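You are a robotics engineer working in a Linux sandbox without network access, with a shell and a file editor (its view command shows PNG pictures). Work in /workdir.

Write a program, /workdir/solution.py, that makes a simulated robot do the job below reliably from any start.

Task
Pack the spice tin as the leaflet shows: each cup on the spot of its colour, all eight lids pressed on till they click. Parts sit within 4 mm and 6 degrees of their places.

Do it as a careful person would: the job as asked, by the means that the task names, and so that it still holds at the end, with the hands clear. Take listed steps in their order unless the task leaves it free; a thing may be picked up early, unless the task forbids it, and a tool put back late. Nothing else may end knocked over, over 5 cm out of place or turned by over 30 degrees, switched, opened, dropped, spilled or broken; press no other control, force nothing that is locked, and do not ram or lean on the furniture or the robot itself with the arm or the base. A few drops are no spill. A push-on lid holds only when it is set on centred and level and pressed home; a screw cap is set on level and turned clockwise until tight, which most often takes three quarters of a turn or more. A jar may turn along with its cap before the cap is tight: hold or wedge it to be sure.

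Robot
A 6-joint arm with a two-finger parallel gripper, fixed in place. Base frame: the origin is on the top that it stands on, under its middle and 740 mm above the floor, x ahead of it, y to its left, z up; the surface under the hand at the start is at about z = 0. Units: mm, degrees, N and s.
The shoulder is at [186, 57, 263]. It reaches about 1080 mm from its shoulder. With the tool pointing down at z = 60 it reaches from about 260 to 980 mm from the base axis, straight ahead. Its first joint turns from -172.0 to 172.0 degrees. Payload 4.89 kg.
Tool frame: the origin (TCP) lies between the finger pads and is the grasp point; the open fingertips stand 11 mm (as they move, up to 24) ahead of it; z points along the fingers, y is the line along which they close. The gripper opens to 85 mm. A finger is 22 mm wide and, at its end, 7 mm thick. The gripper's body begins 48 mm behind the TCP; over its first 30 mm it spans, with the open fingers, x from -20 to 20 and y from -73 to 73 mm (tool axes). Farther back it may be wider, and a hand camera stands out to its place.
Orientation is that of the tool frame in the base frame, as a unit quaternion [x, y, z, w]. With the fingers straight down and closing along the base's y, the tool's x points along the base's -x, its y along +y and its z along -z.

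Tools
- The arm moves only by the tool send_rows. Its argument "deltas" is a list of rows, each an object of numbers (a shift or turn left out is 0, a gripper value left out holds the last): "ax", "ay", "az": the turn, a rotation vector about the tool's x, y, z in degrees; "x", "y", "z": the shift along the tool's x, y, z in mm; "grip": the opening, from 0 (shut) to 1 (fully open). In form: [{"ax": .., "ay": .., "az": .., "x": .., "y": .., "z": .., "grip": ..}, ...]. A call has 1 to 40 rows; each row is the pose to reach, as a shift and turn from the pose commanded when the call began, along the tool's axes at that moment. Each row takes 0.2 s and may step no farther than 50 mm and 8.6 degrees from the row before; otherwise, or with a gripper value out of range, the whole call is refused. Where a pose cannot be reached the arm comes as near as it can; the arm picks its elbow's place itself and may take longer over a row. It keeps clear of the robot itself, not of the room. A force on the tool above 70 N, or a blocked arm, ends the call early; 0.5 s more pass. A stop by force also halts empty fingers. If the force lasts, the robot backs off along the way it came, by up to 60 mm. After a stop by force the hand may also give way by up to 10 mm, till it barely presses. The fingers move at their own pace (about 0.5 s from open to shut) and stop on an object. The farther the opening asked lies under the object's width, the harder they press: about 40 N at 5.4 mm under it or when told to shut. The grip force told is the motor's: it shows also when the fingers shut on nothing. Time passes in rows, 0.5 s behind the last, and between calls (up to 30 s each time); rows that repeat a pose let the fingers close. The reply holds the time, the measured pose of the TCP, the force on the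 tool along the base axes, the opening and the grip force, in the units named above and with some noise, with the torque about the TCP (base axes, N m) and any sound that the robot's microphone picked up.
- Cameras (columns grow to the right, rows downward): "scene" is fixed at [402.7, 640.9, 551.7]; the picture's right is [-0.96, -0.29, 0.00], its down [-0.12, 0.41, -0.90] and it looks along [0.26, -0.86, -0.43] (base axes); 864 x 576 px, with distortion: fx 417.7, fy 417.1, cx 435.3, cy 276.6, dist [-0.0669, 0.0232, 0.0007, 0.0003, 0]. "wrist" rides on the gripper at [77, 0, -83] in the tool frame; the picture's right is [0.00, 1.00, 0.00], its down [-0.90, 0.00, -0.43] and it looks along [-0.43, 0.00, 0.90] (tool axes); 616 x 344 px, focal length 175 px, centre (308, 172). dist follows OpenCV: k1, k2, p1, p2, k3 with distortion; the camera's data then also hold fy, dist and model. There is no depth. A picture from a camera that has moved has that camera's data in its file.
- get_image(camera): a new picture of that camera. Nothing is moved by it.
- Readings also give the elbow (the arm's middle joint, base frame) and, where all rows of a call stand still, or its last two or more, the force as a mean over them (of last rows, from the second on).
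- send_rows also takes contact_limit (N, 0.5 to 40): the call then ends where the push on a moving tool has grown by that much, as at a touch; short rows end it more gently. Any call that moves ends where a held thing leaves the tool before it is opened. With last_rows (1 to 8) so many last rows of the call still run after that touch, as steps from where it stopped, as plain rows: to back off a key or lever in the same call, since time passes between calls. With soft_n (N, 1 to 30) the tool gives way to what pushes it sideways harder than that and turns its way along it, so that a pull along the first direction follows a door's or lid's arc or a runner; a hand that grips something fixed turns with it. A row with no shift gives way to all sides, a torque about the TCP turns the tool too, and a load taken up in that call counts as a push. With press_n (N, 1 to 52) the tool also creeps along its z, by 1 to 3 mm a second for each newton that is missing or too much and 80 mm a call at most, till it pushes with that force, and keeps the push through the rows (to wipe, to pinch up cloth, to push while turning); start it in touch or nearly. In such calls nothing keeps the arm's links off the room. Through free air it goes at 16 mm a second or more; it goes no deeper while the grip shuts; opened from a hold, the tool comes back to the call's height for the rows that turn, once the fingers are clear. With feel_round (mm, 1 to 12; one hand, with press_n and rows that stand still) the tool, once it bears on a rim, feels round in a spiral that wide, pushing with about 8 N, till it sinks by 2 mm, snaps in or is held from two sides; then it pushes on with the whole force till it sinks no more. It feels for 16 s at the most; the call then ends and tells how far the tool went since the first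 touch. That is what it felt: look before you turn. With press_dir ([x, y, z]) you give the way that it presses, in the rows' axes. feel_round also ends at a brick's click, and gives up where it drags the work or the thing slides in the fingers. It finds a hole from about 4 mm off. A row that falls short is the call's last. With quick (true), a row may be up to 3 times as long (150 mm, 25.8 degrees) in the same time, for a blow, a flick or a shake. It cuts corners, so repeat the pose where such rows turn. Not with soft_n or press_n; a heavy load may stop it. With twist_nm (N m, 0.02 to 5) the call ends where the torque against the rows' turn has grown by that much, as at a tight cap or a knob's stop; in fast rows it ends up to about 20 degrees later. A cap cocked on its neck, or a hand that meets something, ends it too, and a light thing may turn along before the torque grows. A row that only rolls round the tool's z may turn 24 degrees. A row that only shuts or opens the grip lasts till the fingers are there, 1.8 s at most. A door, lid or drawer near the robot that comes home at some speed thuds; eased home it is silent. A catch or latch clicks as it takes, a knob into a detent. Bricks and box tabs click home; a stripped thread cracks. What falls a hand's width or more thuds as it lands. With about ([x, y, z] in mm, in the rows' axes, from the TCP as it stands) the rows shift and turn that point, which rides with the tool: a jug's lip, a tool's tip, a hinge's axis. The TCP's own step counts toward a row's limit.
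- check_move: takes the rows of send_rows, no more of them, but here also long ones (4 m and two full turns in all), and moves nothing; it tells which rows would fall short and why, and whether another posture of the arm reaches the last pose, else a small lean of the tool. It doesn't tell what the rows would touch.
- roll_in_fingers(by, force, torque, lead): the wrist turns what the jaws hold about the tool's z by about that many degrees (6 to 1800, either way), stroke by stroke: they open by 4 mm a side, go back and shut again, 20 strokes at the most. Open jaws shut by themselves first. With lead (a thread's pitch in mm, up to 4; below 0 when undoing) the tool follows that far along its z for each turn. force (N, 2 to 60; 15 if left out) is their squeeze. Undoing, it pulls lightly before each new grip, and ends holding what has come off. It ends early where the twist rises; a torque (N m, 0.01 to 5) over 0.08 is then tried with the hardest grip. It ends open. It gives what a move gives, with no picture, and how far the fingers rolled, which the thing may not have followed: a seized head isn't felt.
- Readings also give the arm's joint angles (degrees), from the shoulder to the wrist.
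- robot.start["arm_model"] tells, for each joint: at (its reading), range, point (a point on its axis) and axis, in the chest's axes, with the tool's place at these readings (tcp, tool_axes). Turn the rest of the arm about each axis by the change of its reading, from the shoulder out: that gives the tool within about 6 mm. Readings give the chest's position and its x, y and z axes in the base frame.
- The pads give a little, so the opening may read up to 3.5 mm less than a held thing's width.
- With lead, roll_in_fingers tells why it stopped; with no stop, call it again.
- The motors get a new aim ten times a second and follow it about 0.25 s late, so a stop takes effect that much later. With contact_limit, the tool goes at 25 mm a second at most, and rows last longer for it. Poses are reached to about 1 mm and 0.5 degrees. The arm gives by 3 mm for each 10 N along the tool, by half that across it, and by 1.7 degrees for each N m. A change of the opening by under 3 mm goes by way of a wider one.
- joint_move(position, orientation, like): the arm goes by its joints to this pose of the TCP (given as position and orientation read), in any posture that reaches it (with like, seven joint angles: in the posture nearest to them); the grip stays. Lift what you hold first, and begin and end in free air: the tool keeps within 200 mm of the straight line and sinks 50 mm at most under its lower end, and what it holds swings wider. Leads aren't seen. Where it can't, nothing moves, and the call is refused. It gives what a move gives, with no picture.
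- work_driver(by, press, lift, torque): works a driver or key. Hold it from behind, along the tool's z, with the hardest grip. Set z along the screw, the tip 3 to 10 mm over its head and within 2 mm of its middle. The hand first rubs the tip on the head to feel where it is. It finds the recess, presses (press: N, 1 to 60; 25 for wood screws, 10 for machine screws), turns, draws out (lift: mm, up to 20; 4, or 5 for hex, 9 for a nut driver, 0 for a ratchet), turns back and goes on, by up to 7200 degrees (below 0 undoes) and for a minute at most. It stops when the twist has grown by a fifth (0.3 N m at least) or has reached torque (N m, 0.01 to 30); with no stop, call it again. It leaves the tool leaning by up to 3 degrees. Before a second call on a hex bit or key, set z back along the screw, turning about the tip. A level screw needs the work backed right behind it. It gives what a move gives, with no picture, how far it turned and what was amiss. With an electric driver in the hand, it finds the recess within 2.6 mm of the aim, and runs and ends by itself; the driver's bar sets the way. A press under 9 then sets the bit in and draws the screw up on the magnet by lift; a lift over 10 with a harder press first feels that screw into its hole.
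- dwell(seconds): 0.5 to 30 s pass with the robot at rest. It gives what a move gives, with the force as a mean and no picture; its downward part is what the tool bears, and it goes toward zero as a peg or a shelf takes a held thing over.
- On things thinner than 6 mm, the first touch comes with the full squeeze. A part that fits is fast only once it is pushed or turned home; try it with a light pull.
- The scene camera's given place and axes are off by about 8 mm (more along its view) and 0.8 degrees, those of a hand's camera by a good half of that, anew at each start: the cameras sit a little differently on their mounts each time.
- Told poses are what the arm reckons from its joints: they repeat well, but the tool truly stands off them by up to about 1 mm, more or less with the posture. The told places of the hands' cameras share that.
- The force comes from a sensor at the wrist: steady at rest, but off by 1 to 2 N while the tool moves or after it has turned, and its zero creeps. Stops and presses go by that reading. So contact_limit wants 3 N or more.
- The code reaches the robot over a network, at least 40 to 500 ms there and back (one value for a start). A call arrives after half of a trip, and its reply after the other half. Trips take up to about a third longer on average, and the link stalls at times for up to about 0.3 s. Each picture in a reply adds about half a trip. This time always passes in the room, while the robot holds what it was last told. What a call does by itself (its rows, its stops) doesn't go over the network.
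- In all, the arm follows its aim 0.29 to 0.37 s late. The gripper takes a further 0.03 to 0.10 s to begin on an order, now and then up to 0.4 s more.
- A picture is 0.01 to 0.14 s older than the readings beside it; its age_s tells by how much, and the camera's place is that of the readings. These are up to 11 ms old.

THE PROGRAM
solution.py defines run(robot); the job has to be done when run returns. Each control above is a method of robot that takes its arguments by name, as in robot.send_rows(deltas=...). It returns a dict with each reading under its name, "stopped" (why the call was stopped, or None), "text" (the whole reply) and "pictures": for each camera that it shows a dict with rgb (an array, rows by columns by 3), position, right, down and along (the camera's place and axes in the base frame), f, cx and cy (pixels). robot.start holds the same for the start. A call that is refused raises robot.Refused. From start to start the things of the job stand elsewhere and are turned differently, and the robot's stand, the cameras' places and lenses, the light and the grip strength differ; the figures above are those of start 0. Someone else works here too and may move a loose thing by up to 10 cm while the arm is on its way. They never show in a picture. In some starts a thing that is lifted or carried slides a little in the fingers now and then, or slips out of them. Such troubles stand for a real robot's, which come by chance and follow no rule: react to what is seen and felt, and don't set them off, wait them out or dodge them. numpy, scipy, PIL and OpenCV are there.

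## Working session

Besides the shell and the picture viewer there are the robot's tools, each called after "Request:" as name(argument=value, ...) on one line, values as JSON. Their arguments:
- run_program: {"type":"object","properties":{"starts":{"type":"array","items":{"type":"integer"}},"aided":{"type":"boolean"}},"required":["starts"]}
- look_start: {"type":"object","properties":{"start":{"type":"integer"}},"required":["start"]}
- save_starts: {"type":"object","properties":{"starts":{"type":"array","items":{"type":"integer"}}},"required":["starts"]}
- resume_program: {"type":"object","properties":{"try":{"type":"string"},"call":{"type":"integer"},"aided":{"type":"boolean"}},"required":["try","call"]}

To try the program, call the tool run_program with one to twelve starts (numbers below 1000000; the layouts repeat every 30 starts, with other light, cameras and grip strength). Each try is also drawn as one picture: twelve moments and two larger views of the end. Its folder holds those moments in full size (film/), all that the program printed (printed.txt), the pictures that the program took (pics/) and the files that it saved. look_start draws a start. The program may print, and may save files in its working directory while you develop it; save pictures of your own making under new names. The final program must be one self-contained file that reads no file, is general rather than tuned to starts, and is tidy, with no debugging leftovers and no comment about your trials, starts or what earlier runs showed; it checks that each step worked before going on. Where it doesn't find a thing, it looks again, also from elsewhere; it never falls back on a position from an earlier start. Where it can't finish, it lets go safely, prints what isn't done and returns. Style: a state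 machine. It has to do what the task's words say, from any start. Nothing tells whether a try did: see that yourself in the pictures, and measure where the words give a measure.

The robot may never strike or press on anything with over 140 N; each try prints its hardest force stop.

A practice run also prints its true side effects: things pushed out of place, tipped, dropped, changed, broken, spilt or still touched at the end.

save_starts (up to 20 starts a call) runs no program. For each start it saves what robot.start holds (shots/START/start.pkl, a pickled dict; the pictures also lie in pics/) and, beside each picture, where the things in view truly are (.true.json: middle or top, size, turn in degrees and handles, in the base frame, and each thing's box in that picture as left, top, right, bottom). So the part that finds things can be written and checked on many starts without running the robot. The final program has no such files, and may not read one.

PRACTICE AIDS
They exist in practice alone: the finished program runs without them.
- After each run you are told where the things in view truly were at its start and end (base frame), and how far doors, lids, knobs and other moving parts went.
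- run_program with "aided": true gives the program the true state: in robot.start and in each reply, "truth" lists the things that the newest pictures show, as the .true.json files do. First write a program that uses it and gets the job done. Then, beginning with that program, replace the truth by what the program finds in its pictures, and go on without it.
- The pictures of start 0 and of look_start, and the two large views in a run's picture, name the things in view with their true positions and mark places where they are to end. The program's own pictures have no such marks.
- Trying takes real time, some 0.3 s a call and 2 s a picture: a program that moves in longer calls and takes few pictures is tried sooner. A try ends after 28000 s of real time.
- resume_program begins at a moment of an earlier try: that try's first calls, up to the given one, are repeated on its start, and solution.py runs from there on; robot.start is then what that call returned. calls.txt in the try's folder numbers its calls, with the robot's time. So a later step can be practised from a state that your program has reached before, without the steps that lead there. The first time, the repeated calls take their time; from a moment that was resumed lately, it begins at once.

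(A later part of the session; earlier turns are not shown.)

```bash
cd /workdir; cat dev/p6_job.py dev/tail.py; cat dev/odd.py
```

```text
# ---------------------------------------------------------------------------------------------
# Choosing a grasp
# ---------------------------------------------------------------------------------------------

HEADINGS = range(-WIDEST_HEADING, WIDEST_HEADING + 1, 10)
LEANS = (0, 8, 14, 18, 22, 26, 30, 35, 40, 45)


@dataclass
class Grasp:
    hold: Pose
    depth: float
    heading: float
    opening: float
    seat_heading: float


def heading_gaps(reach, room, hold, part, opening):
    """The hand's clearance when it holds a part at a pose, for each heading that the arm can take there."""
    points = hand_points(opening)
    poses = {heading: tool_pose(hold, part, heading) for heading in HEADINGS}
    return {heading: room.clearance(pose.outward(points)) for heading, pose in poses.items()
            if reach.allows(pose) and reach.allows(pose.raised(90.0))}


def plan_grasp(reach, room, part, seat):
    """The grasp with room for the hand both where the part lies and at its seat, or None."""
    kind = part.kind
    hands = {gap: hand_points(kind.width + gap) for gap in (15.0, 6.0)}
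    best, least = None, math.inf
    for depth, offset in itertools.product(kind.depths, (0.0, 3.0, -3.0, 6.0, -6.0) if kind is CUP else (0.0,)):
        holds = {lean: make_hold(kind, lean, offset, depth) for lean in LEANS}
        seats = {}
        for heading in HEADINGS:
            poses = ((lean, tool_pose(hold, part.pose, heading)) for lean, hold in holds.items())
            lean, pose = next(((lean, pose) for lean, pose in poses
                               if reach.allows(pose) and reach.allows(pose.raised(90.0))), (None, None))
            if pose is None:
                continue
            awkwardness = 0.08 * lean + 0.25 * abs(offset) + 0.2 * (kind.depths[0] - depth) + 0.004 * abs(heading)
            for gap, points in hands.items():
                here = room.clearance(pose.outward(points))
                pick_cost = awkwardness + crampedness(here) + 0.15 * (15.0 - gap)
                if here < 0.0 or pick_cost > least:
                    continue
                if lean not in seats:
                    seats[lean] = heading_gaps(reach, room, holds[lean], seat, kind.width + kind.release_gap)
                for seat_heading, there in seats[lean].items():
                    cost = pick_cost + crampedness(there) + turning_cost(heading, seat_heading)
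                    if cost < least:
                        best, least = Grasp(holds[lean], depth, heading, kind.width + gap, seat_heading), cost
    return best


def turning_cost(heading, other):
    return 0.0 if heading == other else 0.8 + 0.004 * abs(heading - other)


# ---------------------------------------------------------------------------------------------
# The job
# ---------------------------------------------------------------------------------------------

SURVEY_HEIGHT = 345.0
TRIES = 6


class GiveUp(Exception):
    """The job can't be finished."""


class Job:
    """The state machine. Each state is a method that returns the next state."""

    def __init__(self, robot):
        self.arm = Arm(robot)
        self.reach = Reach(robot.start)
        self.rough_tin = self.scene = None
        self.kind = self.colour = self.spot = None  # the step in hand
        self.part = self.grasp = None
        self.hold = None  # the pose of the held part in the tool's frame
        self.gripped = None  # a picture of it, as it was gripped
        self.lost_at = None
        self.clicks_before = 0
        self.tries = {}

    def run(self):
        state = self.find_tin
        try:
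            while state:
                state = state()
        except (GiveUp, self.arm.robot.Refused) as reason:
            self.let_go()
            print(f"Not finished: {reason}. Still to do: {', '.join(self.undone()) or 'the last check'}.")
        else:
            print("The tin is packed: seven cups on their spots, and all eight lids clicked.")

    # -- Bookkeeping

    def steps_left(self):
        """The leaflet's steps that aren't done, each as a kind and a colour."""
        scene = self.scene
        steps = [(kind, colour) for kind in (CUP, LID) for colour in LEAFLET_ORDER
                 if not scene or scene.spot_of[colour] not in (scene.cups if kind is CUP else scene.lids)]
        return steps + ([] if scene and scene.covered else [(COVER, None)])

    def undone(self):
        return [step_name(*step) for step in self.steps_left()]

    def tried(self, what):
        return self.tries.get((what, self.kind, self.spot), 0)

    def count(self, what, limit=TRIES):
        """Count one more try at `what` in the step in hand; give up after too many."""
        if self.tried(what) >= limit:
            during = f" ({step_name(self.kind, self.colour)})" if self.kind else ""
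            raise GiveUp(f"{limit} tries to {what} were not enough{during}")
        self.tries[what, self.kind, self.spot] = self.tried(what) + 1
        return self.tried(what)

    def seat(self):
        return self.scene.seat(self.kind, self.spot)

    def pick_part(self):
        """The loose part that the step in hand needs, or None. One that lies astray comes first."""
        if self.kind is CUP:
            return self.scene.cup_of(self.colour)
        return min((thing for thing in self.scene.loose if thing.kind is self.kind), default=None,
                   key=lambda thing: (not thing.astray, flat_distance(thing.pose.point, self.arm.aim.point)))

    def still_held(self):
        return self.arm.opening > self.kind.width - 6.0

    def height_over(self, pose):
        """How far the top of the held part is over a pose."""
        return self.arm.pose.outward(self.hold.point)[2] - pose.point[2]

    def gaps_at(self, pose):
        return heading_gaps(self.reach, self.scene.room(), self.hold, pose, self.kind.width + self.kind.release_gap)

    # -- Moving and looking

    def travel_height(self):
        """A height of the TCP at which all is cleared, even by a part that hangs at the fingertips."""
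        if self.hold is None:
            return self.scene.highest() + 16.0 + fingertip(0.0)
        return self.scene.highest() + 5.0 + self.kind.height + fingertip(self.kind.width)

    def over(self, pose, rise=0.0):
        return pose.raised(self.travel_height() + rise - pose.point[2])

    def travel(self, goal):
        """Up and across to `goal`, which is high enough; an empty hand opens. False if the arm was stopped."""
        step, opening = (45.0, FULL_OPENING) if self.hold is None else (30.0, None)
        if not self.arm.rise_to(self.travel_height()):
            return False
        if not all(self.reach.allows(between(self.arm.aim, goal, share)) for share in (0.15, 0.3, 0.5, 0.7, 0.85)):
            inward = np.r_[self.scene.tin.point[:2] - self.arm.aim.point[:2], 0.0]
            if not self.arm.move(Pose(self.arm.aim.point + 0.4 * inward, self.arm.aim.axes), step):
                return False
        return self.arm.move(goal, step, opening)

    def viewpoint(self, place, height, heading=0.0):
        """A pose of the tool over a place, or as near as the arm gets."""
        outward = place[:2] - self.reach.base[:2]
        for back, lean in itertools.product(range(0, 400, 20), LEANS[:6]):
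            pose = Pose(np.r_[place[:2] - back * outward / np.linalg.norm(outward), height], tool_axes(heading, lean))
            if self.reach.allows(pose):
                return pose
        raise GiveUp("a place to look from is out of reach")

    def past_held(self, picture):
        """The picture without what the part in the fingers hides. A small lid is clear."""
        if self.hold is None or self.kind is LID:
            return picture
        pose = picture.tool.compose(self.hold)
        window = pose.outward(ring_points(COVER.rings[1:2])[0]) if self.kind is COVER else None
        return picture.masked([solid(self.kind, pose)], within=window)

    def follow_tin(self, view):
        return self.scene.follow_tin(view, by_knobs=self.hold is not None and self.kind is COVER)

    def look_at_tin(self):
        """Look into the tin from over its middle, and from higher up if it isn't there. None if stopped."""
        for rise in (0.0, 0.0, 90.0, 0.0, 200.0, 0.0):
            before = self.scene.tin.point
            axes = self.arm.aim.axes if self.hold else tool_axes(heading_of(self.arm.aim.axes))
            ahead = turn_z(heading_of(axes)) @ (15.0 - 0.15 * rise * bool(self.hold), 0.0, 0.0)
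            if not self.travel(self.over(Pose(before + ahead, axes), rise)):
                return None
            view = self.past_held(self.arm.look())
            found = self.follow_tin(view) or self.scene.refind_tin(view)
            if found and rise == 0.0 and flat_distance(before, self.scene.tin.point) < 15.0:
                return view
        raise GiveUp("the tin is not to be seen")

    def look_round(self, pose):
        """Go to a pose and take stock of the tin and the loose parts."""
        self.travel(pose)
        picture = self.arm.look()
        if not self.scene.follow_tin(picture):
            self.scene.refind_tin(picture)
        self.scene.take_stock(picture)

    def see_hold(self, picture):
        """Update how the part lies in the fingers. False if that is unsure, or far from how it was gripped."""
        if self.kind is CUP:
            hold = find_held_cup(picture, self.gripped, self.grasp.hold)
        else:
            hold = find_held_lid(picture, self.kind, self.hold)
        if hold is None:
            fit = fit_slid(picture.unmasked() if self.kind is CUP else picture, self.kind, self.grasp.hold)
            self.hold = picture.tool.relative(fit.pose) if fit.support.mean() > 0.55 else self.hold
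            return False
        self.hold = hold
        slide = self.grasp.hold.relative(hold)
        return np.linalg.norm(slide.point) < 0.4 * self.grasp.depth + 1.0 and slide.tilt < 10.0

    def lower_to_touch(self, goal, slow_from):
        """Come down from over `goal` till the held part touches. False if it never does."""
        return not (self.arm.move(goal.raised(self.arm.aim.point[2] - goal.point[2]), 20.0)
                    and self.arm.move(goal.raised(slow_from), 5.0, touch=6.0)
                    and self.arm.move(goal.raised(-slow_from / 2), 1.2, touch=4.0))

    def open_and_leave(self):
        """Open just enough, and leave straight up."""
        self.arm.grip(self.arm.opening + self.kind.release_gap)
        self.hold = None
        self.arm.move(self.arm.aim.raised(self.grasp.depth + 5.0), 7.0)

    def put_on_board(self):
        """Set the held part down on a free place. Returns its pose there, or None if that failed."""
        for place in self.scene.free_places(self.kind)[::3][:30]:
            gaps = self.gaps_at(place)
            heading = min(gaps, key=lambda h: crampedness(gaps[h]) + 0.004 * abs(h), default=None)
            if heading is None or gaps[heading] < 2.0:
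                continue
            goal = tool_pose(self.hold, place, heading)
            if not (self.arm.rise_to(self.travel_height() + 20.0) and self.travel(self.over(goal, 20.0))):
                return None
            if not self.lower_to_touch(goal, 20.0) or not self.still_held():
                return None
            if self.height_over(place) < 0.5 * self.grasp.depth + 4.0:
                self.open_and_leave()
                return place
            self.look_round(self.over(goal, 40.0))
        return None

    def let_go(self):
        """Put down what the fingers hold, and take the hand clear."""
        try:
            if self.hold and self.still_held() and self.put_on_board() is None and self.still_held():
                self.arm.move(self.arm.aim.raised(self.scene.board - self.arm.aim.point[2]), 3.0, touch=4.0)
                self.open_and_leave()
            self.park()
        except self.arm.robot.Refused as reason:
            print(f"The hand could not be taken clear: {reason}")

    # -- States: getting to know the table

    def find_tin(self):
        """Look down from high over the table till the tin is seen."""
        self.count("find the tin")
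        self.arm.rise_to(SURVEY_HEIGHT, 40.0)
        for bearing, distance in itertools.product((0, 30, -30), (650.0, 450.0, 850.0)):
            place = turn_z(bearing) @ (distance, 0.0, 0.0)
            self.arm.move(self.viewpoint(place, SURVEY_HEIGHT), 45.0, FULL_OPENING)
            self.rough_tin = find_empty_tin(self.arm.look(), place + 10.0 * UP, 300.0)
            if self.rough_tin:
                return self.calibrate_camera
        return self.find_tin

    def calibrate_camera(self):
        """Look at the tin from several sides, to learn how the camera sits and what colour each spot has."""
        pictures, tins = [], []
        for heading, lean, ahead, rise in ((0, 0, 20, 230), (0, 0, 20, 105), (0, 25, -15, 105), (0, -25, 45, 105),
                                           (-100, 0, 20, 105), (100, 0, 20, 105)):
            pose = Pose(self.rough_tin.point + turn_z(heading) @ (ahead, 0.0, rise), tool_axes(heading, lean))
            if self.reach.allows(pose) and self.arm.move(pose, 45.0):
                picture = self.arm.look()
                tin = find_empty_tin(picture, self.rough_tin.point, 45.0)
                if tin:
                    pictures.append(picture)
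                    tins.append(tin)
        if len(pictures) < 5:
            return self.find_tin
        mount, tin, worst = calibrate(pictures, tins)
        if worst > 0.6:
            return self.find_tin
        self.arm.mount, self.scene = mount, Scene(tin, pictures[1:])
        self.scene.take_stock(pictures[0])
        return self.survey

    def survey(self):
        """Look round the tin for the loose parts: for all at first, later for one that is missing."""
        scene, height = self.scene, (190.0, 150.0, 230.0)[self.count("find the loose parts", 3) - 1]
        outward = np.r_[scene.tin.point[:2] - self.reach.base[:2], 0.0]
        outward /= np.linalg.norm(outward)
        stations = ((260, 0), (-190, 0), (30, 130), (330, 130), (-190, 150), (0, 0), (330, -70), (-190, -70))
        for visited, (ahead, aside) in enumerate(stations, 1):
            place = scene.tin.point + ahead * outward + aside * np.cross(UP, outward)
            self.look_round(self.viewpoint(place, max(scene.board + height, self.travel_height())))
            kinds = [thing.kind for thing in scene.loose]
            all_seen = min(kinds.count(CUP), kinds.count(LID)) >= len(SPOTS) and COVER in kinds
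            if self.pick_part() if self.kind else all_seen and visited >= 2:
                break
        scene.ground = np.vstack([scene.ground] + [circle(thing.pose.point, thing.kind.radius) for thing in scene.loose])
        return self.choose_step

    # -- States: one step of the leaflet

    def choose_step(self):
        if not self.steps_left():
            return self.park
        self.kind, self.colour = self.steps_left()[0]
        self.spot = self.scene.spot_of.get(self.colour, 0)
        return self.locate

    def locate(self):
        """Go over the part and see that it is there."""
        self.count("reach the part", 4 * TRIES)
        self.part = self.pick_part()
        if self.part is None:
            return self.survey
        self.grasp = plan_grasp(self.reach, self.scene.room(self.part), self.part, self.seat())
        expected = self.part.pose
        if self.grasp is None:
            self.count("find room to grip the part", 3)
            self.look_round(self.viewpoint(expected.point, self.travel_height() + 40.0))
            return self.locate
        if not self.travel(self.over(tool_pose(self.grasp.hold, expected, self.grasp.heading))):
            return self.locate
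        self.part.grain = math.inf
        self.scene.take_stock(self.arm.look())
        if self.pick_part() is not self.part or flat_distance(self.part.pose.point, expected.point) > 6.0:
            return self.locate
        return self.take

    def take(self):
        """Look once more from close by, come down round the part and shut the fingers."""
        self.count("grip the part", 2 * TRIES)
        part, grasp = self.part, self.grasp
        if not self.arm.move(tool_pose(grasp.hold, part.pose.backed(grasp.depth + 12.0), grasp.heading),
                             20.0, grasp.opening):
            return self.locate
        fit = fit_standing(self.arm.look(), self.kind, part.pose)
        if fit.support.min() < 0.45 or flat_distance(fit.pose.point, part.pose.point) > 3.5:
            self.scene.loose.remove(part)
            self.look_round(self.viewpoint(part.pose.point, self.travel_height() + 40.0))
            return self.locate
        part.pose = Pose((fit.pose.point + part.pose.point) / 2, part.pose.axes)
        if not self.arm.move(tool_pose(grasp.hold, part.pose, grasp.heading), 4.0, touch=6.0):
            return self.locate
        self.arm.grip(0.0)
        if abs(self.arm.opening - self.kind.width) > 4.0:
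            self.arm.grip(grasp.opening)
            return self.locate
        self.scene.loose.remove(part)
        self.hold = grasp.hold
        self.gripped = self.arm.look() if self.kind is CUP else None
        return self.carry

    def carry(self):
        """Lift the part and bring it over its seat."""
        self.count("carry the part", 4 * TRIES)
        arrived = self.travel(self.over(tool_pose(self.hold, self.seat(), self.grasp.seat_heading)))
        if not self.still_held():
            return self.recover
        return self.line_up if arrived else self.carry

    def line_up(self):
        """See how the part lies in the fingers and where its seat is."""
        picture, before = self.arm.look(), self.seat().point
        if not self.see_hold(picture):
            if self.tried("set the part aside") < 2:
                return self.set_aside
            self.hold = self.grasp.hold
        view = self.past_held(picture)
        if not self.follow_tin(view):
            view = self.look_at_tin()
            if view is None:
                return self.carry
        if self.kind is LID:
            self.scene.measure_cup(view, self.spot)
        gaps = self.gaps_at(self.seat())
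        heading = min(gaps, key=lambda h: crampedness(gaps[h]) + 2.0 * turning_cost(h, self.grasp.seat_heading),
                      default=None)
        if heading is None or gaps[heading] < -1.5:
            return self.set_aside
        if heading != self.grasp.seat_heading or flat_distance(before, self.seat().point) > 4.0:
            self.grasp.seat_heading = heading
            return self.carry
        return self.set_down

    def set_down(self):
        """Lower the part till it touches, and see that it touched at its seat."""
        attempt = self.count("seat the part", 2 * TRIES)
        shift = turn_z(120.0 * attempt) @ (1.5, 0.0, 0.0) * (attempt > 3)
        self.clicks_before = self.arm.clicks
        touched = self.lower_to_touch(tool_pose(self.hold, Pose(self.seat().point + shift), self.grasp.seat_heading), 10.0)
        if not self.still_held():
            return self.recover
        if touched and abs(self.height_over(self.seat())) < (2.6 if self.kind is CUP else 3.5):
            return self.release if self.kind is CUP else self.press
        if self.kind is not CUP and self.arm.clicks > self.clicks_before:
            return self.press
        return self.set_aside if attempt % 3 == 0 else self.carry

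    def press(self):
        """Press the lid straight down, harder each time, till it clicks."""
        for force in (14.0, 20.0, 27.0):
            self.arm.move(self.arm.aim.raised(-5.0 - 0.5 * force), 1.2, touch=force)
            if self.arm.clicks > self.clicks_before:
                return self.release
        return self.set_aside if self.count("press the lid on") % 2 == 0 else self.carry

    def release(self):
        self.open_and_leave()
        if self.kind is CUP:
            self.scene.cups[self.spot] = SPOTS[self.spot].offset
        elif self.kind is LID:
            self.scene.lids.add(self.spot)
        else:
            self.scene.covered = True
        return self.check

    def check(self):
        """See that the part is in its place, and that no open cup was knocked out of its own."""
        scene = self.scene
        self.count("check the part", 2 * TRIES)
        if scene.covered:
            self.travel(self.over(self.arm.aim))
            view = self.arm.look()
        else:
            view = self.look_at_tin()
        if view is None:
            return self.check
        for kind, spot in {(self.kind, self.spot)} | {(CUP, spot) for spot in set(scene.cups) - scene.lids}:
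            if scene.is_seated(view, kind, spot):
                if kind is CUP:
                    scene.measure_cup(view, spot)
            else:
                print("DOUBT", kind.name, spot)
        return self.choose_step

    def park(self):
        """Take the hand well clear."""
        self.arm.move(self.arm.aim.raised(120.0), 40.0)
        return None

    # -- States: troubles

    def set_aside(self):
        """The part lies badly in the fingers: put it on the board, to grip it anew."""
        self.count("set the part aside")
        place = self.put_on_board()
        if place is None:
            return self.set_aside if self.still_held() else self.recover
        self.look_round(self.viewpoint(place.point, self.travel_height() + 40.0))
        return self.locate

    def recover(self):
        """The part has left the fingers: look for it where that happened."""
        self.count("hold on to the part", 2 * TRIES)
        self.hold, self.lost_at = None, self.arm.pose.point
        self.look_round(self.viewpoint(self.lost_at, self.travel_height() + 40.0))
        return self.locate


def step_name(kind, colour):
    return {CUP: f"the {colour} cup", LID: f"the lid of the {colour} cup", COVER: "the large lid"}[kind]


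def run(robot):
    Job(robot).run()


# ======================= dev tail =======================
import pickle as _pk, time as _tm
np.set_printoptions(precision=1, suppress=True, linewidth=200)
_LOG = []
class _Spy:
    def __init__(s, r): s.r = r; s.start = r.start; s.Refused = r.Refused; s.n = 0; s.truth = None; s.tag=''; _LOG.append(('start', {}, r.start))
    def send_rows(s, **kw):
        o = s.r.send_rows(**kw); s.n += 1; _LOG.append(('send_rows', kw, o))
        ex = [x for x in o['text'].split('\n') if x.split(':')[0] not in ('time','position','orientation','ft_force','wrist_torque','gripper_width','finger_force','joint angles','elbow','chest position','chest axes',"joints allow a turn about the tool's z of",'mean force')]
        if ex: print(f'     [{s.n}]', np.array(o['position']), 'w', o['gripper_width'], 'lim', kw.get('contact_limit'), [e.replace('the force on the tool changed by as much as was asked', 'TOUCH').split(';')[0] for e in ex])
        return o
    def get_image(s, **kw):
        o = s.r.get_image(**kw); s.n += 1; _LOG.append(('get_image', kw, o))
        t = o.get('truth'); s.truth = t['things'] if isinstance(t, dict) else t
        return o
def _true(job, kind, point):
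    T = job.arm.robot.truth
    if not T: return None, None
    key = {CUP: 'cup', LID: 'small', COVER: 'large', None: 'tin'}[kind]
    T = [t for t in T if key in t['name'].split()]
    if not T: return None, None
    t = min(T, key=lambda t: flat_distance(t['centre'], point))
    return t, np.array(t['centre'])
def _wrap(name):
    f = getattr(Job, name)
    def g(self):
        r = self.arm.robot
        n0 = r.n; hold0 = self.hold
        nxt = f(self); extra = ''
        sc = self.scene
        if name == 'calibrate_camera' and sc: extra = f'mount {np.round(self.arm.mount,2).tolist()} tin {sc.tin.point} {sc.spot_of}'
        if name == 'survey': extra = ' '.join(f"{LEAFLET_ORDER[int(np.argmin(t.colour_costs))] if t.kind is CUP else t.kind.name[0]}({t.pose.point[0]:.0f},{t.pose.point[1]:.0f})" for t in sc.loose)
        if name == 'choose_step' and self.kind: extra = '======== ' + step_name(self.kind, self.colour)[4:] + f" t={self.arm.reply['time']}"
        if name == 'locate' and self.part is not None and self.grasp:
            t, c = _true(self, self.kind, self.part.pose.point); g_ = self.grasp
            extra = f"at {self.part.pose.point} tilt {self.part.pose.tilt:.0f} true {c} head {g_.heading}->{g_.seat_heading} lean {math.degrees(math.acos(min(1,-g_.hold.axes[2,2]))):.0f} hold {g_.hold.point} depth {g_.depth:.0f} open {g_.opening}"
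        if name == 'line_up' and self.hold is not None:
            d = self.grasp.hold.relative(self.hold); P = self.arm.pose.compose(self.hold)
            t, c = _true(self, self.kind, P.point); t2, c2 = _true(self, None, sc.tin.point)
            extra = f"slid {self.hold.point-self.grasp.hold.point} tilt {d.tilt:.1f} w {self.arm.opening}" + (f" est-true {P.outward((0,0,-self.kind.height/2))-c} tt {t['tilt']}" if t else '') + (f" tin-true {(sc.tin.point-c2)[:2]}" if t2 else '') + f" gap {self.gaps_at(self.seat()).get(self.grasp.seat_heading,-99):.1f}"
        if name in ('set_down', 'press') and self.hold is not None: extra = f'over seat {self.height_over(self.seat()):.1f}'
        if name == 'check' and self.spot in sc.cups: extra = f'tin {sc.tin.point[:2]} {math.degrees(math.atan2(sc.tin.axes[1,0],sc.tin.axes[0,0])):.1f} cup off {np.array(sc.cups[self.spot])-SPOTS[self.spot].offset}'
        if name not in ('release',) or extra: print(f'{n0:3d} {name}>{nxt.__name__ if nxt else None}', extra)
        return nxt
    g.__name__ = name
    setattr(Job, name, g)
for _n in ('find_tin calibrate_camera survey choose_step locate take carry line_up set_down press release check set_aside recover park look_for_strays').split():
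    if hasattr(Job, _n): _wrap(_n)
def run(robot):
    import contextlib, io
    buf = io.StringIO()
    try:
        with contextlib.redirect_stdout(buf):
            Job(_Spy(robot)).run()
    finally:
        _pk.dump(_LOG, open('log.pkl', 'wb'))
        open('trace.txt', 'w').write(buf.getvalue())
        print(buf.getvalue().strip().split('\n')[-1], 'cpu %.0f' % _tm.process_time())
import sys,re
NORMAL=['choose_step>locate','locate>take','take>carry','carry>line_up','line_up>set_down','set_down>release','check>choose_step']
for d in sys.argv[1:]:
    T=open(f'{d}/trace.txt').read().split('\n'); print('#####',d)
    blocks=[[]]
    for l in T:
        if '========' in l: blocks.append([])
        blocks[-1].append(l)
    for k,b in enumerate(blocks):
        st=[m.group(1) for l in b if (m:=re.match(r'\s*\d+ (\w+>\w+)',l))]
        ok=[s for s in st if s not in('set_down>press','choose_step>park','park>None')]
        ok=[s.replace('press>release','set_down>release') for s in ok]
        odd=(ok!=NORMAL if k else st!=['find_tin>calibrate_camera','calibrate_camera>survey','survey>choose_step'])
        for l in b:
            m=re.search(r'est-true \[(.*?)\] tt (\d+)',l)
            if m and (max(abs(float(x)) for x in m.group(1).split())>2.5 or int(m.group(2))>2): odd=True
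            m=re.search(r'slid \[(.*?)\]',l)
            if m and max(abs(float(x)) for x in m.group(1).split())>1.5: odd=True
            if l and not re.match(r'\s*(\d+ \w+>|\[\d+\]|The tin is packed)',l): odd=True
            if 'heard' in l and 'snap' not in l: odd=True
        if 'park' in b[0]: odd=False
        if odd: print('\n'.join(l[:190] for l in b if l and not re.search(r'take>carry|carry>line_up',l)))
```

Request:
run_program(starts=[13,14,17,18], aided=true)

```text
start 13: the program ran to its end; ended at 595 s after 342 calls; force stops 0; side effects: none; picture: runs/012_start13/film.png
truly, at the start (base frame, mm): spice tin middle [700.0, -35.0, 42.0], turned -180.0 degrees; white spice cup middle [1045.0, -100.0, 30.0], turned -180.0 degrees; yellow spice cup middle [865.0, -10.0, 30.0], turned -180.0 degrees; red spice cup middle [1045.0, 80.0, 30.0], turned -180.0 degrees; green spice cup middle [955.0, -100.0, 30.0], turned -180.0 degrees; black spice cup middle [1045.0, -10.0, 30.0], turned -180.0 degrees; blue spice cup middle [955.0, -10.0, 30.0], turned -180.0 degrees; orange spice cup middle [865.0, -100.0, 30.0], turned -180.0 degrees; small clear lid middle [970.0, 133.0, 22.0], turned -180.0 degrees; small clear lid middle [880.0, 133.0, 22.0], turned -180.0 degrees; small clear lid middle [790.0, 133.0, 22.0], turned -180.0 degrees; small clear lid middle [700.0, 133.0, 22.0], turned -180.0 degrees; small clear lid middle [610.0, 133.0, 22.0], turned -180.0 degrees; small clear lid middle [520.0, 133.0, 22.0], turned -180.0 degrees; small clear lid middle [430.0, 133.0, 22.0], turned -180.0 degrees; large window lid middle [450.0, -35.0, 31.0], turned 180.0 degrees
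truly, at the end (base frame, mm): spice tin middle [700.0, -35.0, 42.0], turned 180.0 degrees; white spice cup middle [701.0, -36.0, 34.0], turned 180.0 degrees; yellow spice cup middle [639.0, -36.0, 34.0], turned -159.0 degrees; red spice cup middle [669.0, -88.0, 34.0], turned 33.0 degrees; green spice cup middle [731.0, -90.0, 34.0], turned 180.0 degrees; black spice cup middle [764.0, -35.0, 34.0], turned -180.0 degrees; blue spice cup middle [732.0, 20.0, 34.0], turned -180.0 degrees; orange spice cup middle [669.0, 19.0, 34.0], turned -179.0 degrees; small clear lid middle [732.0, 20.0, 58.0], turned -180.0 degrees; small clear lid middle [639.0, -36.0, 58.0], turned 180.0 degrees; small clear lid middle [731.0, -90.0, 58.0], turned -180.0 degrees; small clear lid middle [701.0, -36.0, 58.0], turned 180.0 degrees; small clear lid middle [669.0, -88.0, 58.0], turned 171.0 degrees; small clear lid middle [669.0, 19.0, 58.0], turned -180.0 degrees; small clear lid middle [764.0, -35.0, 58.0], turned -180.0 degrees; large window lid middle [700.0, -35.0, 81.0], turned 180.0 degrees
The tin is packed: seven cups on their spots, and all eight lids clicked. cpu 64

start 14: the program ran to its end; ended at 522 s after 301 calls; force stops 0; side effects: none; picture: runs/012_start14/film.png
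truly, at the start (base frame, mm): spice tin middle [700.0, -35.0, 42.0], turned -180.0 degrees; white spice cup middle [1045.0, -100.0, 30.0], turned -180.0 degrees; yellow spice cup middle [865.0, -10.0, 30.0], turned -180.0 degrees; red spice cup middle [1045.0, 80.0, 30.0], turned -180.0 degrees; green spice cup middle [955.0, -100.0, 30.0], turned -180.0 degrees; black spice cup middle [1045.0, -10.0, 30.0], turned -180.0 degrees; blue spice cup middle [955.0, -10.0, 30.0], turned -180.0 degrees; orange spice cup middle [865.0, -100.0, 30.0], turned -180.0 degrees; small clear lid middle [970.0, 133.0, 22.0], turned -180.0 degrees; small clear lid middle [880.0, 133.0, 22.0], turned -180.0 degrees; small clear lid middle [790.0, 133.0, 22.0], turned -180.0 degrees; small clear lid middle [700.0, 133.0, 22.0], turned -180.0 degrees; small clear lid middle [610.0, 133.0, 22.0], turned -180.0 degrees; small clear lid middle [520.0, 133.0, 22.0], turned -180.0 degrees; small clear lid middle [430.0, 133.0, 22.0], turned -180.0 degrees; large window lid middle [450.0, -35.0, 31.0], turned 180.0 degrees
truly, at the end (base frame, mm): spice tin middle [700.0, -35.0, 42.0], turned -180.0 degrees; white spice cup middle [702.0, -35.0, 34.0], turned -180.0 degrees; yellow spice cup middle [639.0, -35.0, 34.0], turned -179.0 degrees; red spice cup middle [670.0, -90.0, 34.0], turned 51.0 degrees; green spice cup middle [732.0, -89.0, 34.0], turned -180.0 degrees; black spice cup middle [764.0, -35.0, 34.0], turned -180.0 degrees; blue spice cup middle [732.0, 19.0, 34.0], turned -179.0 degrees; orange spice cup middle [670.0, 19.0, 34.0], turned -180.0 degrees; small clear lid middle [732.0, 19.0, 58.0], turned -179.0 degrees; small clear lid middle [639.0, -35.0, 58.0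], turned -180.0 degrees; small clear lid middle [732.0, -89.0, 58.0], turned -180.0 degrees; small clear lid middle [702.0, -35.0, 58.0], turned -180.0 degrees; small clear lid middle [670.0, -90.0, 58.0], turned 180.0 degrees; small clear lid middle [670.0, 19.0, 58.0], turned -180.0 degrees; small clear lid middle [764.0, -35.0, 58.0], turned 180.0 degrees; large window lid middle [700.0, -35.0, 81.0], turned 180.0 degrees
The tin is packed: seven cups on their spots, and all eight lids clicked. cpu 55

start 17: the program ran to its end; ended at 499 s after 311 calls; force stops 0; side effects: none; picture: runs/012_start17/film.png
truly, at the start (base frame, mm): spice tin middle [700.0, -35.0, 42.0], turned -180.0 degrees; white spice cup middle [1045.0, -100.0, 30.0], turned -180.0 degrees; yellow spice cup middle [865.0, -10.0, 30.0], turned -180.0 degrees; red spice cup middle [1045.0, 80.0, 30.0], turned -180.0 degrees; green spice cup middle [955.0, -100.0, 30.0], turned -180.0 degrees; black spice cup middle [1045.0, -10.0, 30.0], turned -180.0 degrees; blue spice cup middle [955.0, -10.0, 30.0], turned -180.0 degrees; orange spice cup middle [865.0, -100.0, 30.0], turned -180.0 degrees; small clear lid middle [970.0, 133.0, 22.0], turned -180.0 degrees; small clear lid middle [880.0, 133.0, 22.0], turned -180.0 degrees; small clear lid middle [790.0, 133.0, 22.0], turned -180.0 degrees; small clear lid middle [700.0, 133.0, 22.0], turned -180.0 degrees; small clear lid middle [610.0, 133.0, 22.0], turned -180.0 degrees; small clear lid middle [520.0, 133.0, 22.0], turned -180.0 degrees; small clear lid middle [430.0, 133.0, 22.0], turned -180.0 degrees; large window lid middle [450.0, -35.0, 31.0], turned 180.0 degrees
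truly, at the end (base frame, mm): spice tin middle [661.0, -19.0, 42.0], turned -179.0 degrees; white spice cup middle [662.0, -19.0, 34.0], turned 179.0 degrees; yellow spice cup middle [599.0, -20.0, 34.0], turned -179.0 degrees; red spice cup middle [632.0, -74.0, 34.0], turned 51.0 degrees; green spice cup middle [693.0, -74.0, 34.0], turned 180.0 degrees; black spice cup middle [724.0, -19.0, 34.0], turned 180.0 degrees; blue spice cup middle [692.0, 35.0, 34.0], turned -179.0 degrees; orange spice cup middle [630.0, 34.0, 34.0], turned -179.0 degrees; small clear lid middle [724.0, -19.0, 58.0], turned 180.0 degrees; small clear lid middle [630.0, 34.0, 58.0], turned -180.0 degrees; small clear lid middle [632.0, -74.0, 58.0], turned -180.0 degrees; small clear lid middle [662.0, -19.0, 58.0], turned -180.0 degrees; small clear lid middle [693.0, -74.0, 58.0], turned 180.0 degrees; small clear lid middle [599.0, -20.0, 58.0], turned -179.0 degrees; small clear lid middle [692.0, 35.0, 58.0], turned 179.0 degrees; large window lid middle [661.0, -19.0, 81.0], turned 175.0 degrees
The tin is packed: seven cups on their spots, and all eight lids clicked. cpu 56

start 18: the program ran to its end; ended at 516 s after 298 calls; force stops 0; side effects: none; picture: runs/012_start18/film.png
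truly, at the start (base frame, mm): spice tin middle [700.0, -35.0, 42.0], turned -180.0 degrees; white spice cup middle [1045.0, -100.0, 30.0], turned -180.0 degrees; yellow spice cup middle [865.0, -10.0, 30.0], turned -180.0 degrees; red spice cup middle [1045.0, 80.0, 30.0], turned -180.0 degrees; green spice cup middle [955.0, -100.0, 30.0], turned -180.0 degrees; black spice cup middle [1045.0, -10.0, 30.0], turned -180.0 degrees; blue spice cup middle [955.0, -10.0, 30.0], turned -180.0 degrees; orange spice cup middle [865.0, -100.0, 30.0], turned -180.0 degrees; small clear lid middle [970.0, 133.0, 22.0], turned -180.0 degrees; small clear lid middle [880.0, 133.0, 22.0], turned -180.0 degrees; small clear lid middle [790.0, 133.0, 22.0], turned -180.0 degrees; small clear lid middle [700.0, 133.0, 22.0], turned -180.0 degrees; small clear lid middle [610.0, 133.0, 22.0], turned -180.0 degrees; small clear lid middle [520.0, 133.0, 22.0], turned -180.0 degrees; small clear lid middle [430.0, 133.0, 22.0], turned -180.0 degrees; large window lid middle [450.0, -35.0, 31.0], turned 180.0 degrees
truly, at the end (base frame, mm): spice tin middle [700.0, -35.0, 42.0], turned -180.0 degrees; white spice cup middle [701.0, -35.0, 34.0], turned 180.0 degrees; yellow spice cup middle [638.0, -35.0, 34.0], turned -179.0 degrees; red spice cup middle [670.0, -90.0, 34.0], turned 51.0 degrees; green spice cup middle [732.0, -89.0, 34.0], turned -180.0 degrees; black spice cup middle [764.0, -35.0, 34.0], turned 180.0 degrees; blue spice cup middle [733.0, 20.0, 34.0], turned -180.0 degrees; orange spice cup middle [669.0, 20.0, 34.0], turned -179.0 degrees; small clear lid middle [733.0, 20.0, 58.0], turned -179.0 degrees; small clear lid middle [638.0, -35.0, 58.0],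 turned 180.0 degrees; small clear lid middle [732.0, -89.0, 58.0], turned 180.0 degrees; small clear lid middle [701.0, -35.0, 58.0], turned -179.0 degrees; small clear lid middle [670.0, -90.0, 58.0], turned -180.0 degrees; small clear lid middle [669.0, 20.0, 58.0], turned -180.0 degrees; small clear lid middle [764.0, -35.0, 58.0], turned 180.0 degrees; large window lid middle [700.0, -35.0, 81.0], turned -180.0 degrees
The tin is packed: seven cups on their spots, and all eight lids clicked. cpu 55
```

```bash
cd /workdir; python3 dev/odd.py runs/012_*; grep -c DOUBT runs/012_*/trace.txt
```

```text
##### runs/012_start13
 74 choose_step>locate ======== yellow cup t=137.8
 74 locate>take at [864.1 -10.   49. ] tilt 0 true [865. -10.  30.] head -10->-10 lean 0 hold [-3.   0.   2.5] depth 17 open 73.0
     [82] [860.8  -9.3 133.6] w 0.0 lim None ['stopped in row 5: the held thing left the tool']
 81 carry>recover 
 82 recover>locate 
 84 locate>take at [868.6 -21.1  49. ] tilt 0 true [869. -21.  30.] head -10->-10 lean 0 hold [-3.   0.   2.5] depth 17 open 73.0
 93 line_up>set_down slid [-0.   0.1 -0. ] tilt 0.0 w 58.0 est-true [-0.9  0.2  1. ] tt 0 tin-true [-1.   0.1] gap 2.5
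     [97] [634.2 -35.   55.6] w 58.0 lim 4.0 ['stopped in row 11: TOUCH']
 94 set_down>release over seat 0.1
 99 check>choose_step tin [699.5 -34.9] 0.2 cup off [ 0.2 -0.1]
102 choose_step>locate ======== orange cup t=187.8
102 locate>take at [864.4 -99.9  49. ] tilt 0 true [ 865. -100.   30.] head -70->-70 lean 0 hold [-3.   0.   2.5] depth 17 open 73.0
104 take>locate 
109 locate>take at [923.2 -76.4  49. ] tilt 0 true [924. -77.  30.] head -70->-70 lean 0 hold [-3.   0.   2.5] depth 17 open 73.0
118 line_up>set_down slid [-0.   0.1 -0. ] tilt 0.0 w 57.2 est-true [0.1 0.2 0.9] tt 0 tin-true [-0.6  0.5] gap 2.5
     [122] [666.9  22.5  55.7] w 57.2 lim 4.0 ['stopped in row 11: TOUCH']
119 set_down>release over seat 0.2
124 check>choose_step tin [699.4 -35.3] 0.3 cup off [-0.4  0.5]
199 choose_step>locate ======== lid of the red cup t=358.2
199 locate>take at [609.2 132.8  32.6] tilt 0 true [610. 133.  22.] head 10->10 lean 0 hold [ 0.   0.  12.5] depth 12 open 30.5
207 line_up>set_down slid [1.6 0.4 1.5] tilt 0.5 w 15.2 est-true [-3.  -0.4  3.3] tt 4 tin-true [-0.7 -0.3] gap 4.8
     [211] [669.2 -89.7  88.3] w 15.2 lim 4.0 ['stopped in row 7: TOUCH']
208 set_down>carry over seat 6.1
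213 line_up>set_down slid [1.5 0.6 1.5] tilt 0.6 w 15.2 est-true [-2.7 -0.5  2.6] tt 4 tin-true [-0.5 -0.4] gap 4.6
     [217] [669.3 -90.   88.3] w 15.2 lim 4.0 ['stopped in row 7: TOUCH']
214 set_down>carry over seat 6.0
219 line_up>set_down slid [1.5 0.7 1.7] tilt 0.7 w 15.2 est-true [-3.1 -1.2  2.7] tt 4 tin-true [-0.7 -0.6] gap 4.7
     [223] [668.7 -90.3  87.1] w 15.2 lim 4.0 ['stopped in row 9: TOUCH']
220 set_down>set_aside over seat 4.7
     [228] [609.2  92.2  50.8] w 15.2 lim 4.0 ['stopped in row 17: TOUCH']
223 set_aside>locate 
233 locate>take at [609.5  92.2  32.6] tilt 0 true [611.  92.  22.] head 0->0 lean 0 hold [ 0.   0.  12.5] depth 12 open 30.5
241 line_up>set_down slid [-0.3 -0.1 -1.7] tilt 0.6 w 15.6 est-true [-0.9 -0.1  0.1] tt 1 tin-true [-0.6 -0.7] gap 1.9
     [245] [668.1 -87.3  80. ] w 15.6 lim 4.0 ['stopped in row 12: TOUCH']
242 set_down>press over seat 1.0
     [246] [668.  -88.   78.6] w 15.6 lim 14.0 ['heard: snap', 'stopped in row 8: TOUCH']
245 press>release over seat -0.4
248 check>choose_step tin [699.9 -35.1] 0.5 cup off [0.2 1.5]
##### runs/012_start14
272 choose_step>locate ======== large lid t=476.5
272 locate>take at [449.9 -34.9  47.5] tilt 0 true [450. -35.  31.] head 0->0 lean 0 hold [0.  0.  5.7] depth 18 open 45.0
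     [280] [450.6 -34.6 136.4] w 0.0 lim None ['stopped in row 2: the held thing left the tool']
278 carry>recover 
280 recover>locate 
282 locate>take at [450.4 -33.1  47.4] tilt 0 true [450. -33.  31.] head 0->0 lean 0 hold [0.  0.  5.7] depth 18 open 45.0
290 line_up>set_down slid [-0.2  0.2 -0.2] tilt 0.0 w 29.7 est-true [-0.4 -0.3 -0.5] tt 0 tin-true [ 0.4 -0. ] gap 13.5
     [294] [699.9 -35.5 104.2] w 29.7 lim 4.0 ['stopped in row 12: TOUCH']
291 set_down>press over seat 0.7
     [295] [700.  -35.1 103. ] w 29.7 lim 14.0 ['heard: snap', 'stopped in row 7: TOUCH']
294 press>release over seat -0.5
297 check>choose_step tin [700.4 -35. ] -0.1 cup off [0.6 0.6]
##### runs/012_start17
  0 find_tin>calibrate_camera 
  3 calibrate_camera>find_tin 
 16 find_tin>calibrate_camera 
 19 calibrate_camera>survey mount [1.1, -1.12, -9.71, -0.09, -0.15, -0.5] tin [661.3 -19.5  17.1] {'white': 0, 'black': 1, 'blue': 2, 'orange': 3, 'yellow': 4, 'red': 5, 'green': 6}
 32 survey>choose_step orange(866,-100) green(958,-100) blue(957,-10) yellow(865,-10) s(700,133) s(790,131) s(519,133) s(611,132) black(1047,-10) white(1048,-100) s(881,132) s(970,132) l(451
292 choose_step>locate ======== large lid t=470.5
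292 locate>take at [450.7 -35.   47.4] tilt 0 true [450. -35.  31.] head 0->0 lean 0 hold [0.  0.  5.7] depth 18 open 45.0
300 line_up>set_down slid [-0.1 -0.3  2.8] tilt 0.3 w 29.6 est-true [ 0.5 -0.  -1.3] tt 0 tin-true [ 0.7 -0.6] gap 16.3
     [304] [661.9 -19.2 107.2] w 29.6 lim 4.0 ['stopped in row 11: TOUCH']
301 set_down>press over seat 0.6
     [305] [661.7 -19.1 105.9] w 29.6 lim 14.0 ['heard: snap', 'stopped in row 6: TOUCH']
304 press>release over seat -0.7
307 check>choose_step tin [661.7 -19.6] 2.0 cup off [ 1.9 -0.4]
##### runs/012_start18
 74 choose_step>locate ======== yellow cup t=136.4
 74 locate>take at [865.   -9.6  48.2] tilt 0 true [865. -10.  30.] head -10->-10 lean 0 hold [-3.   0.   2.5] depth 17 open 73.0
 76 take>locate 
 81 locate>take at [920.3  55.4  48.2] tilt 0 true [920.  55.  30.] head -10->-10 lean 0 hold [-3.   0.   2.5] depth 17 open 73.0
 90 line_up>set_down slid [-0.   0.1 -0. ] tilt 0.3 w 57.1 est-true [-0.6 -0.1  1. ] tt 0 tin-true [-0.5  0.7] gap 2.4
     [94] [634.1 -34.1  55.7] w 57.1 lim 4.0 ['stopped in row 10: TOUCH']
 91 set_down>release over seat 0.9
 96 check>choose_step tin [700.  -34.8] 0.3 cup off [-0.1  0.1]
runs/012_start13/trace.txt:0
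runs/012_start14/trace.txt:0
runs/012_start17/trace.txt:0
runs/012_start18/trace.txt:0
```

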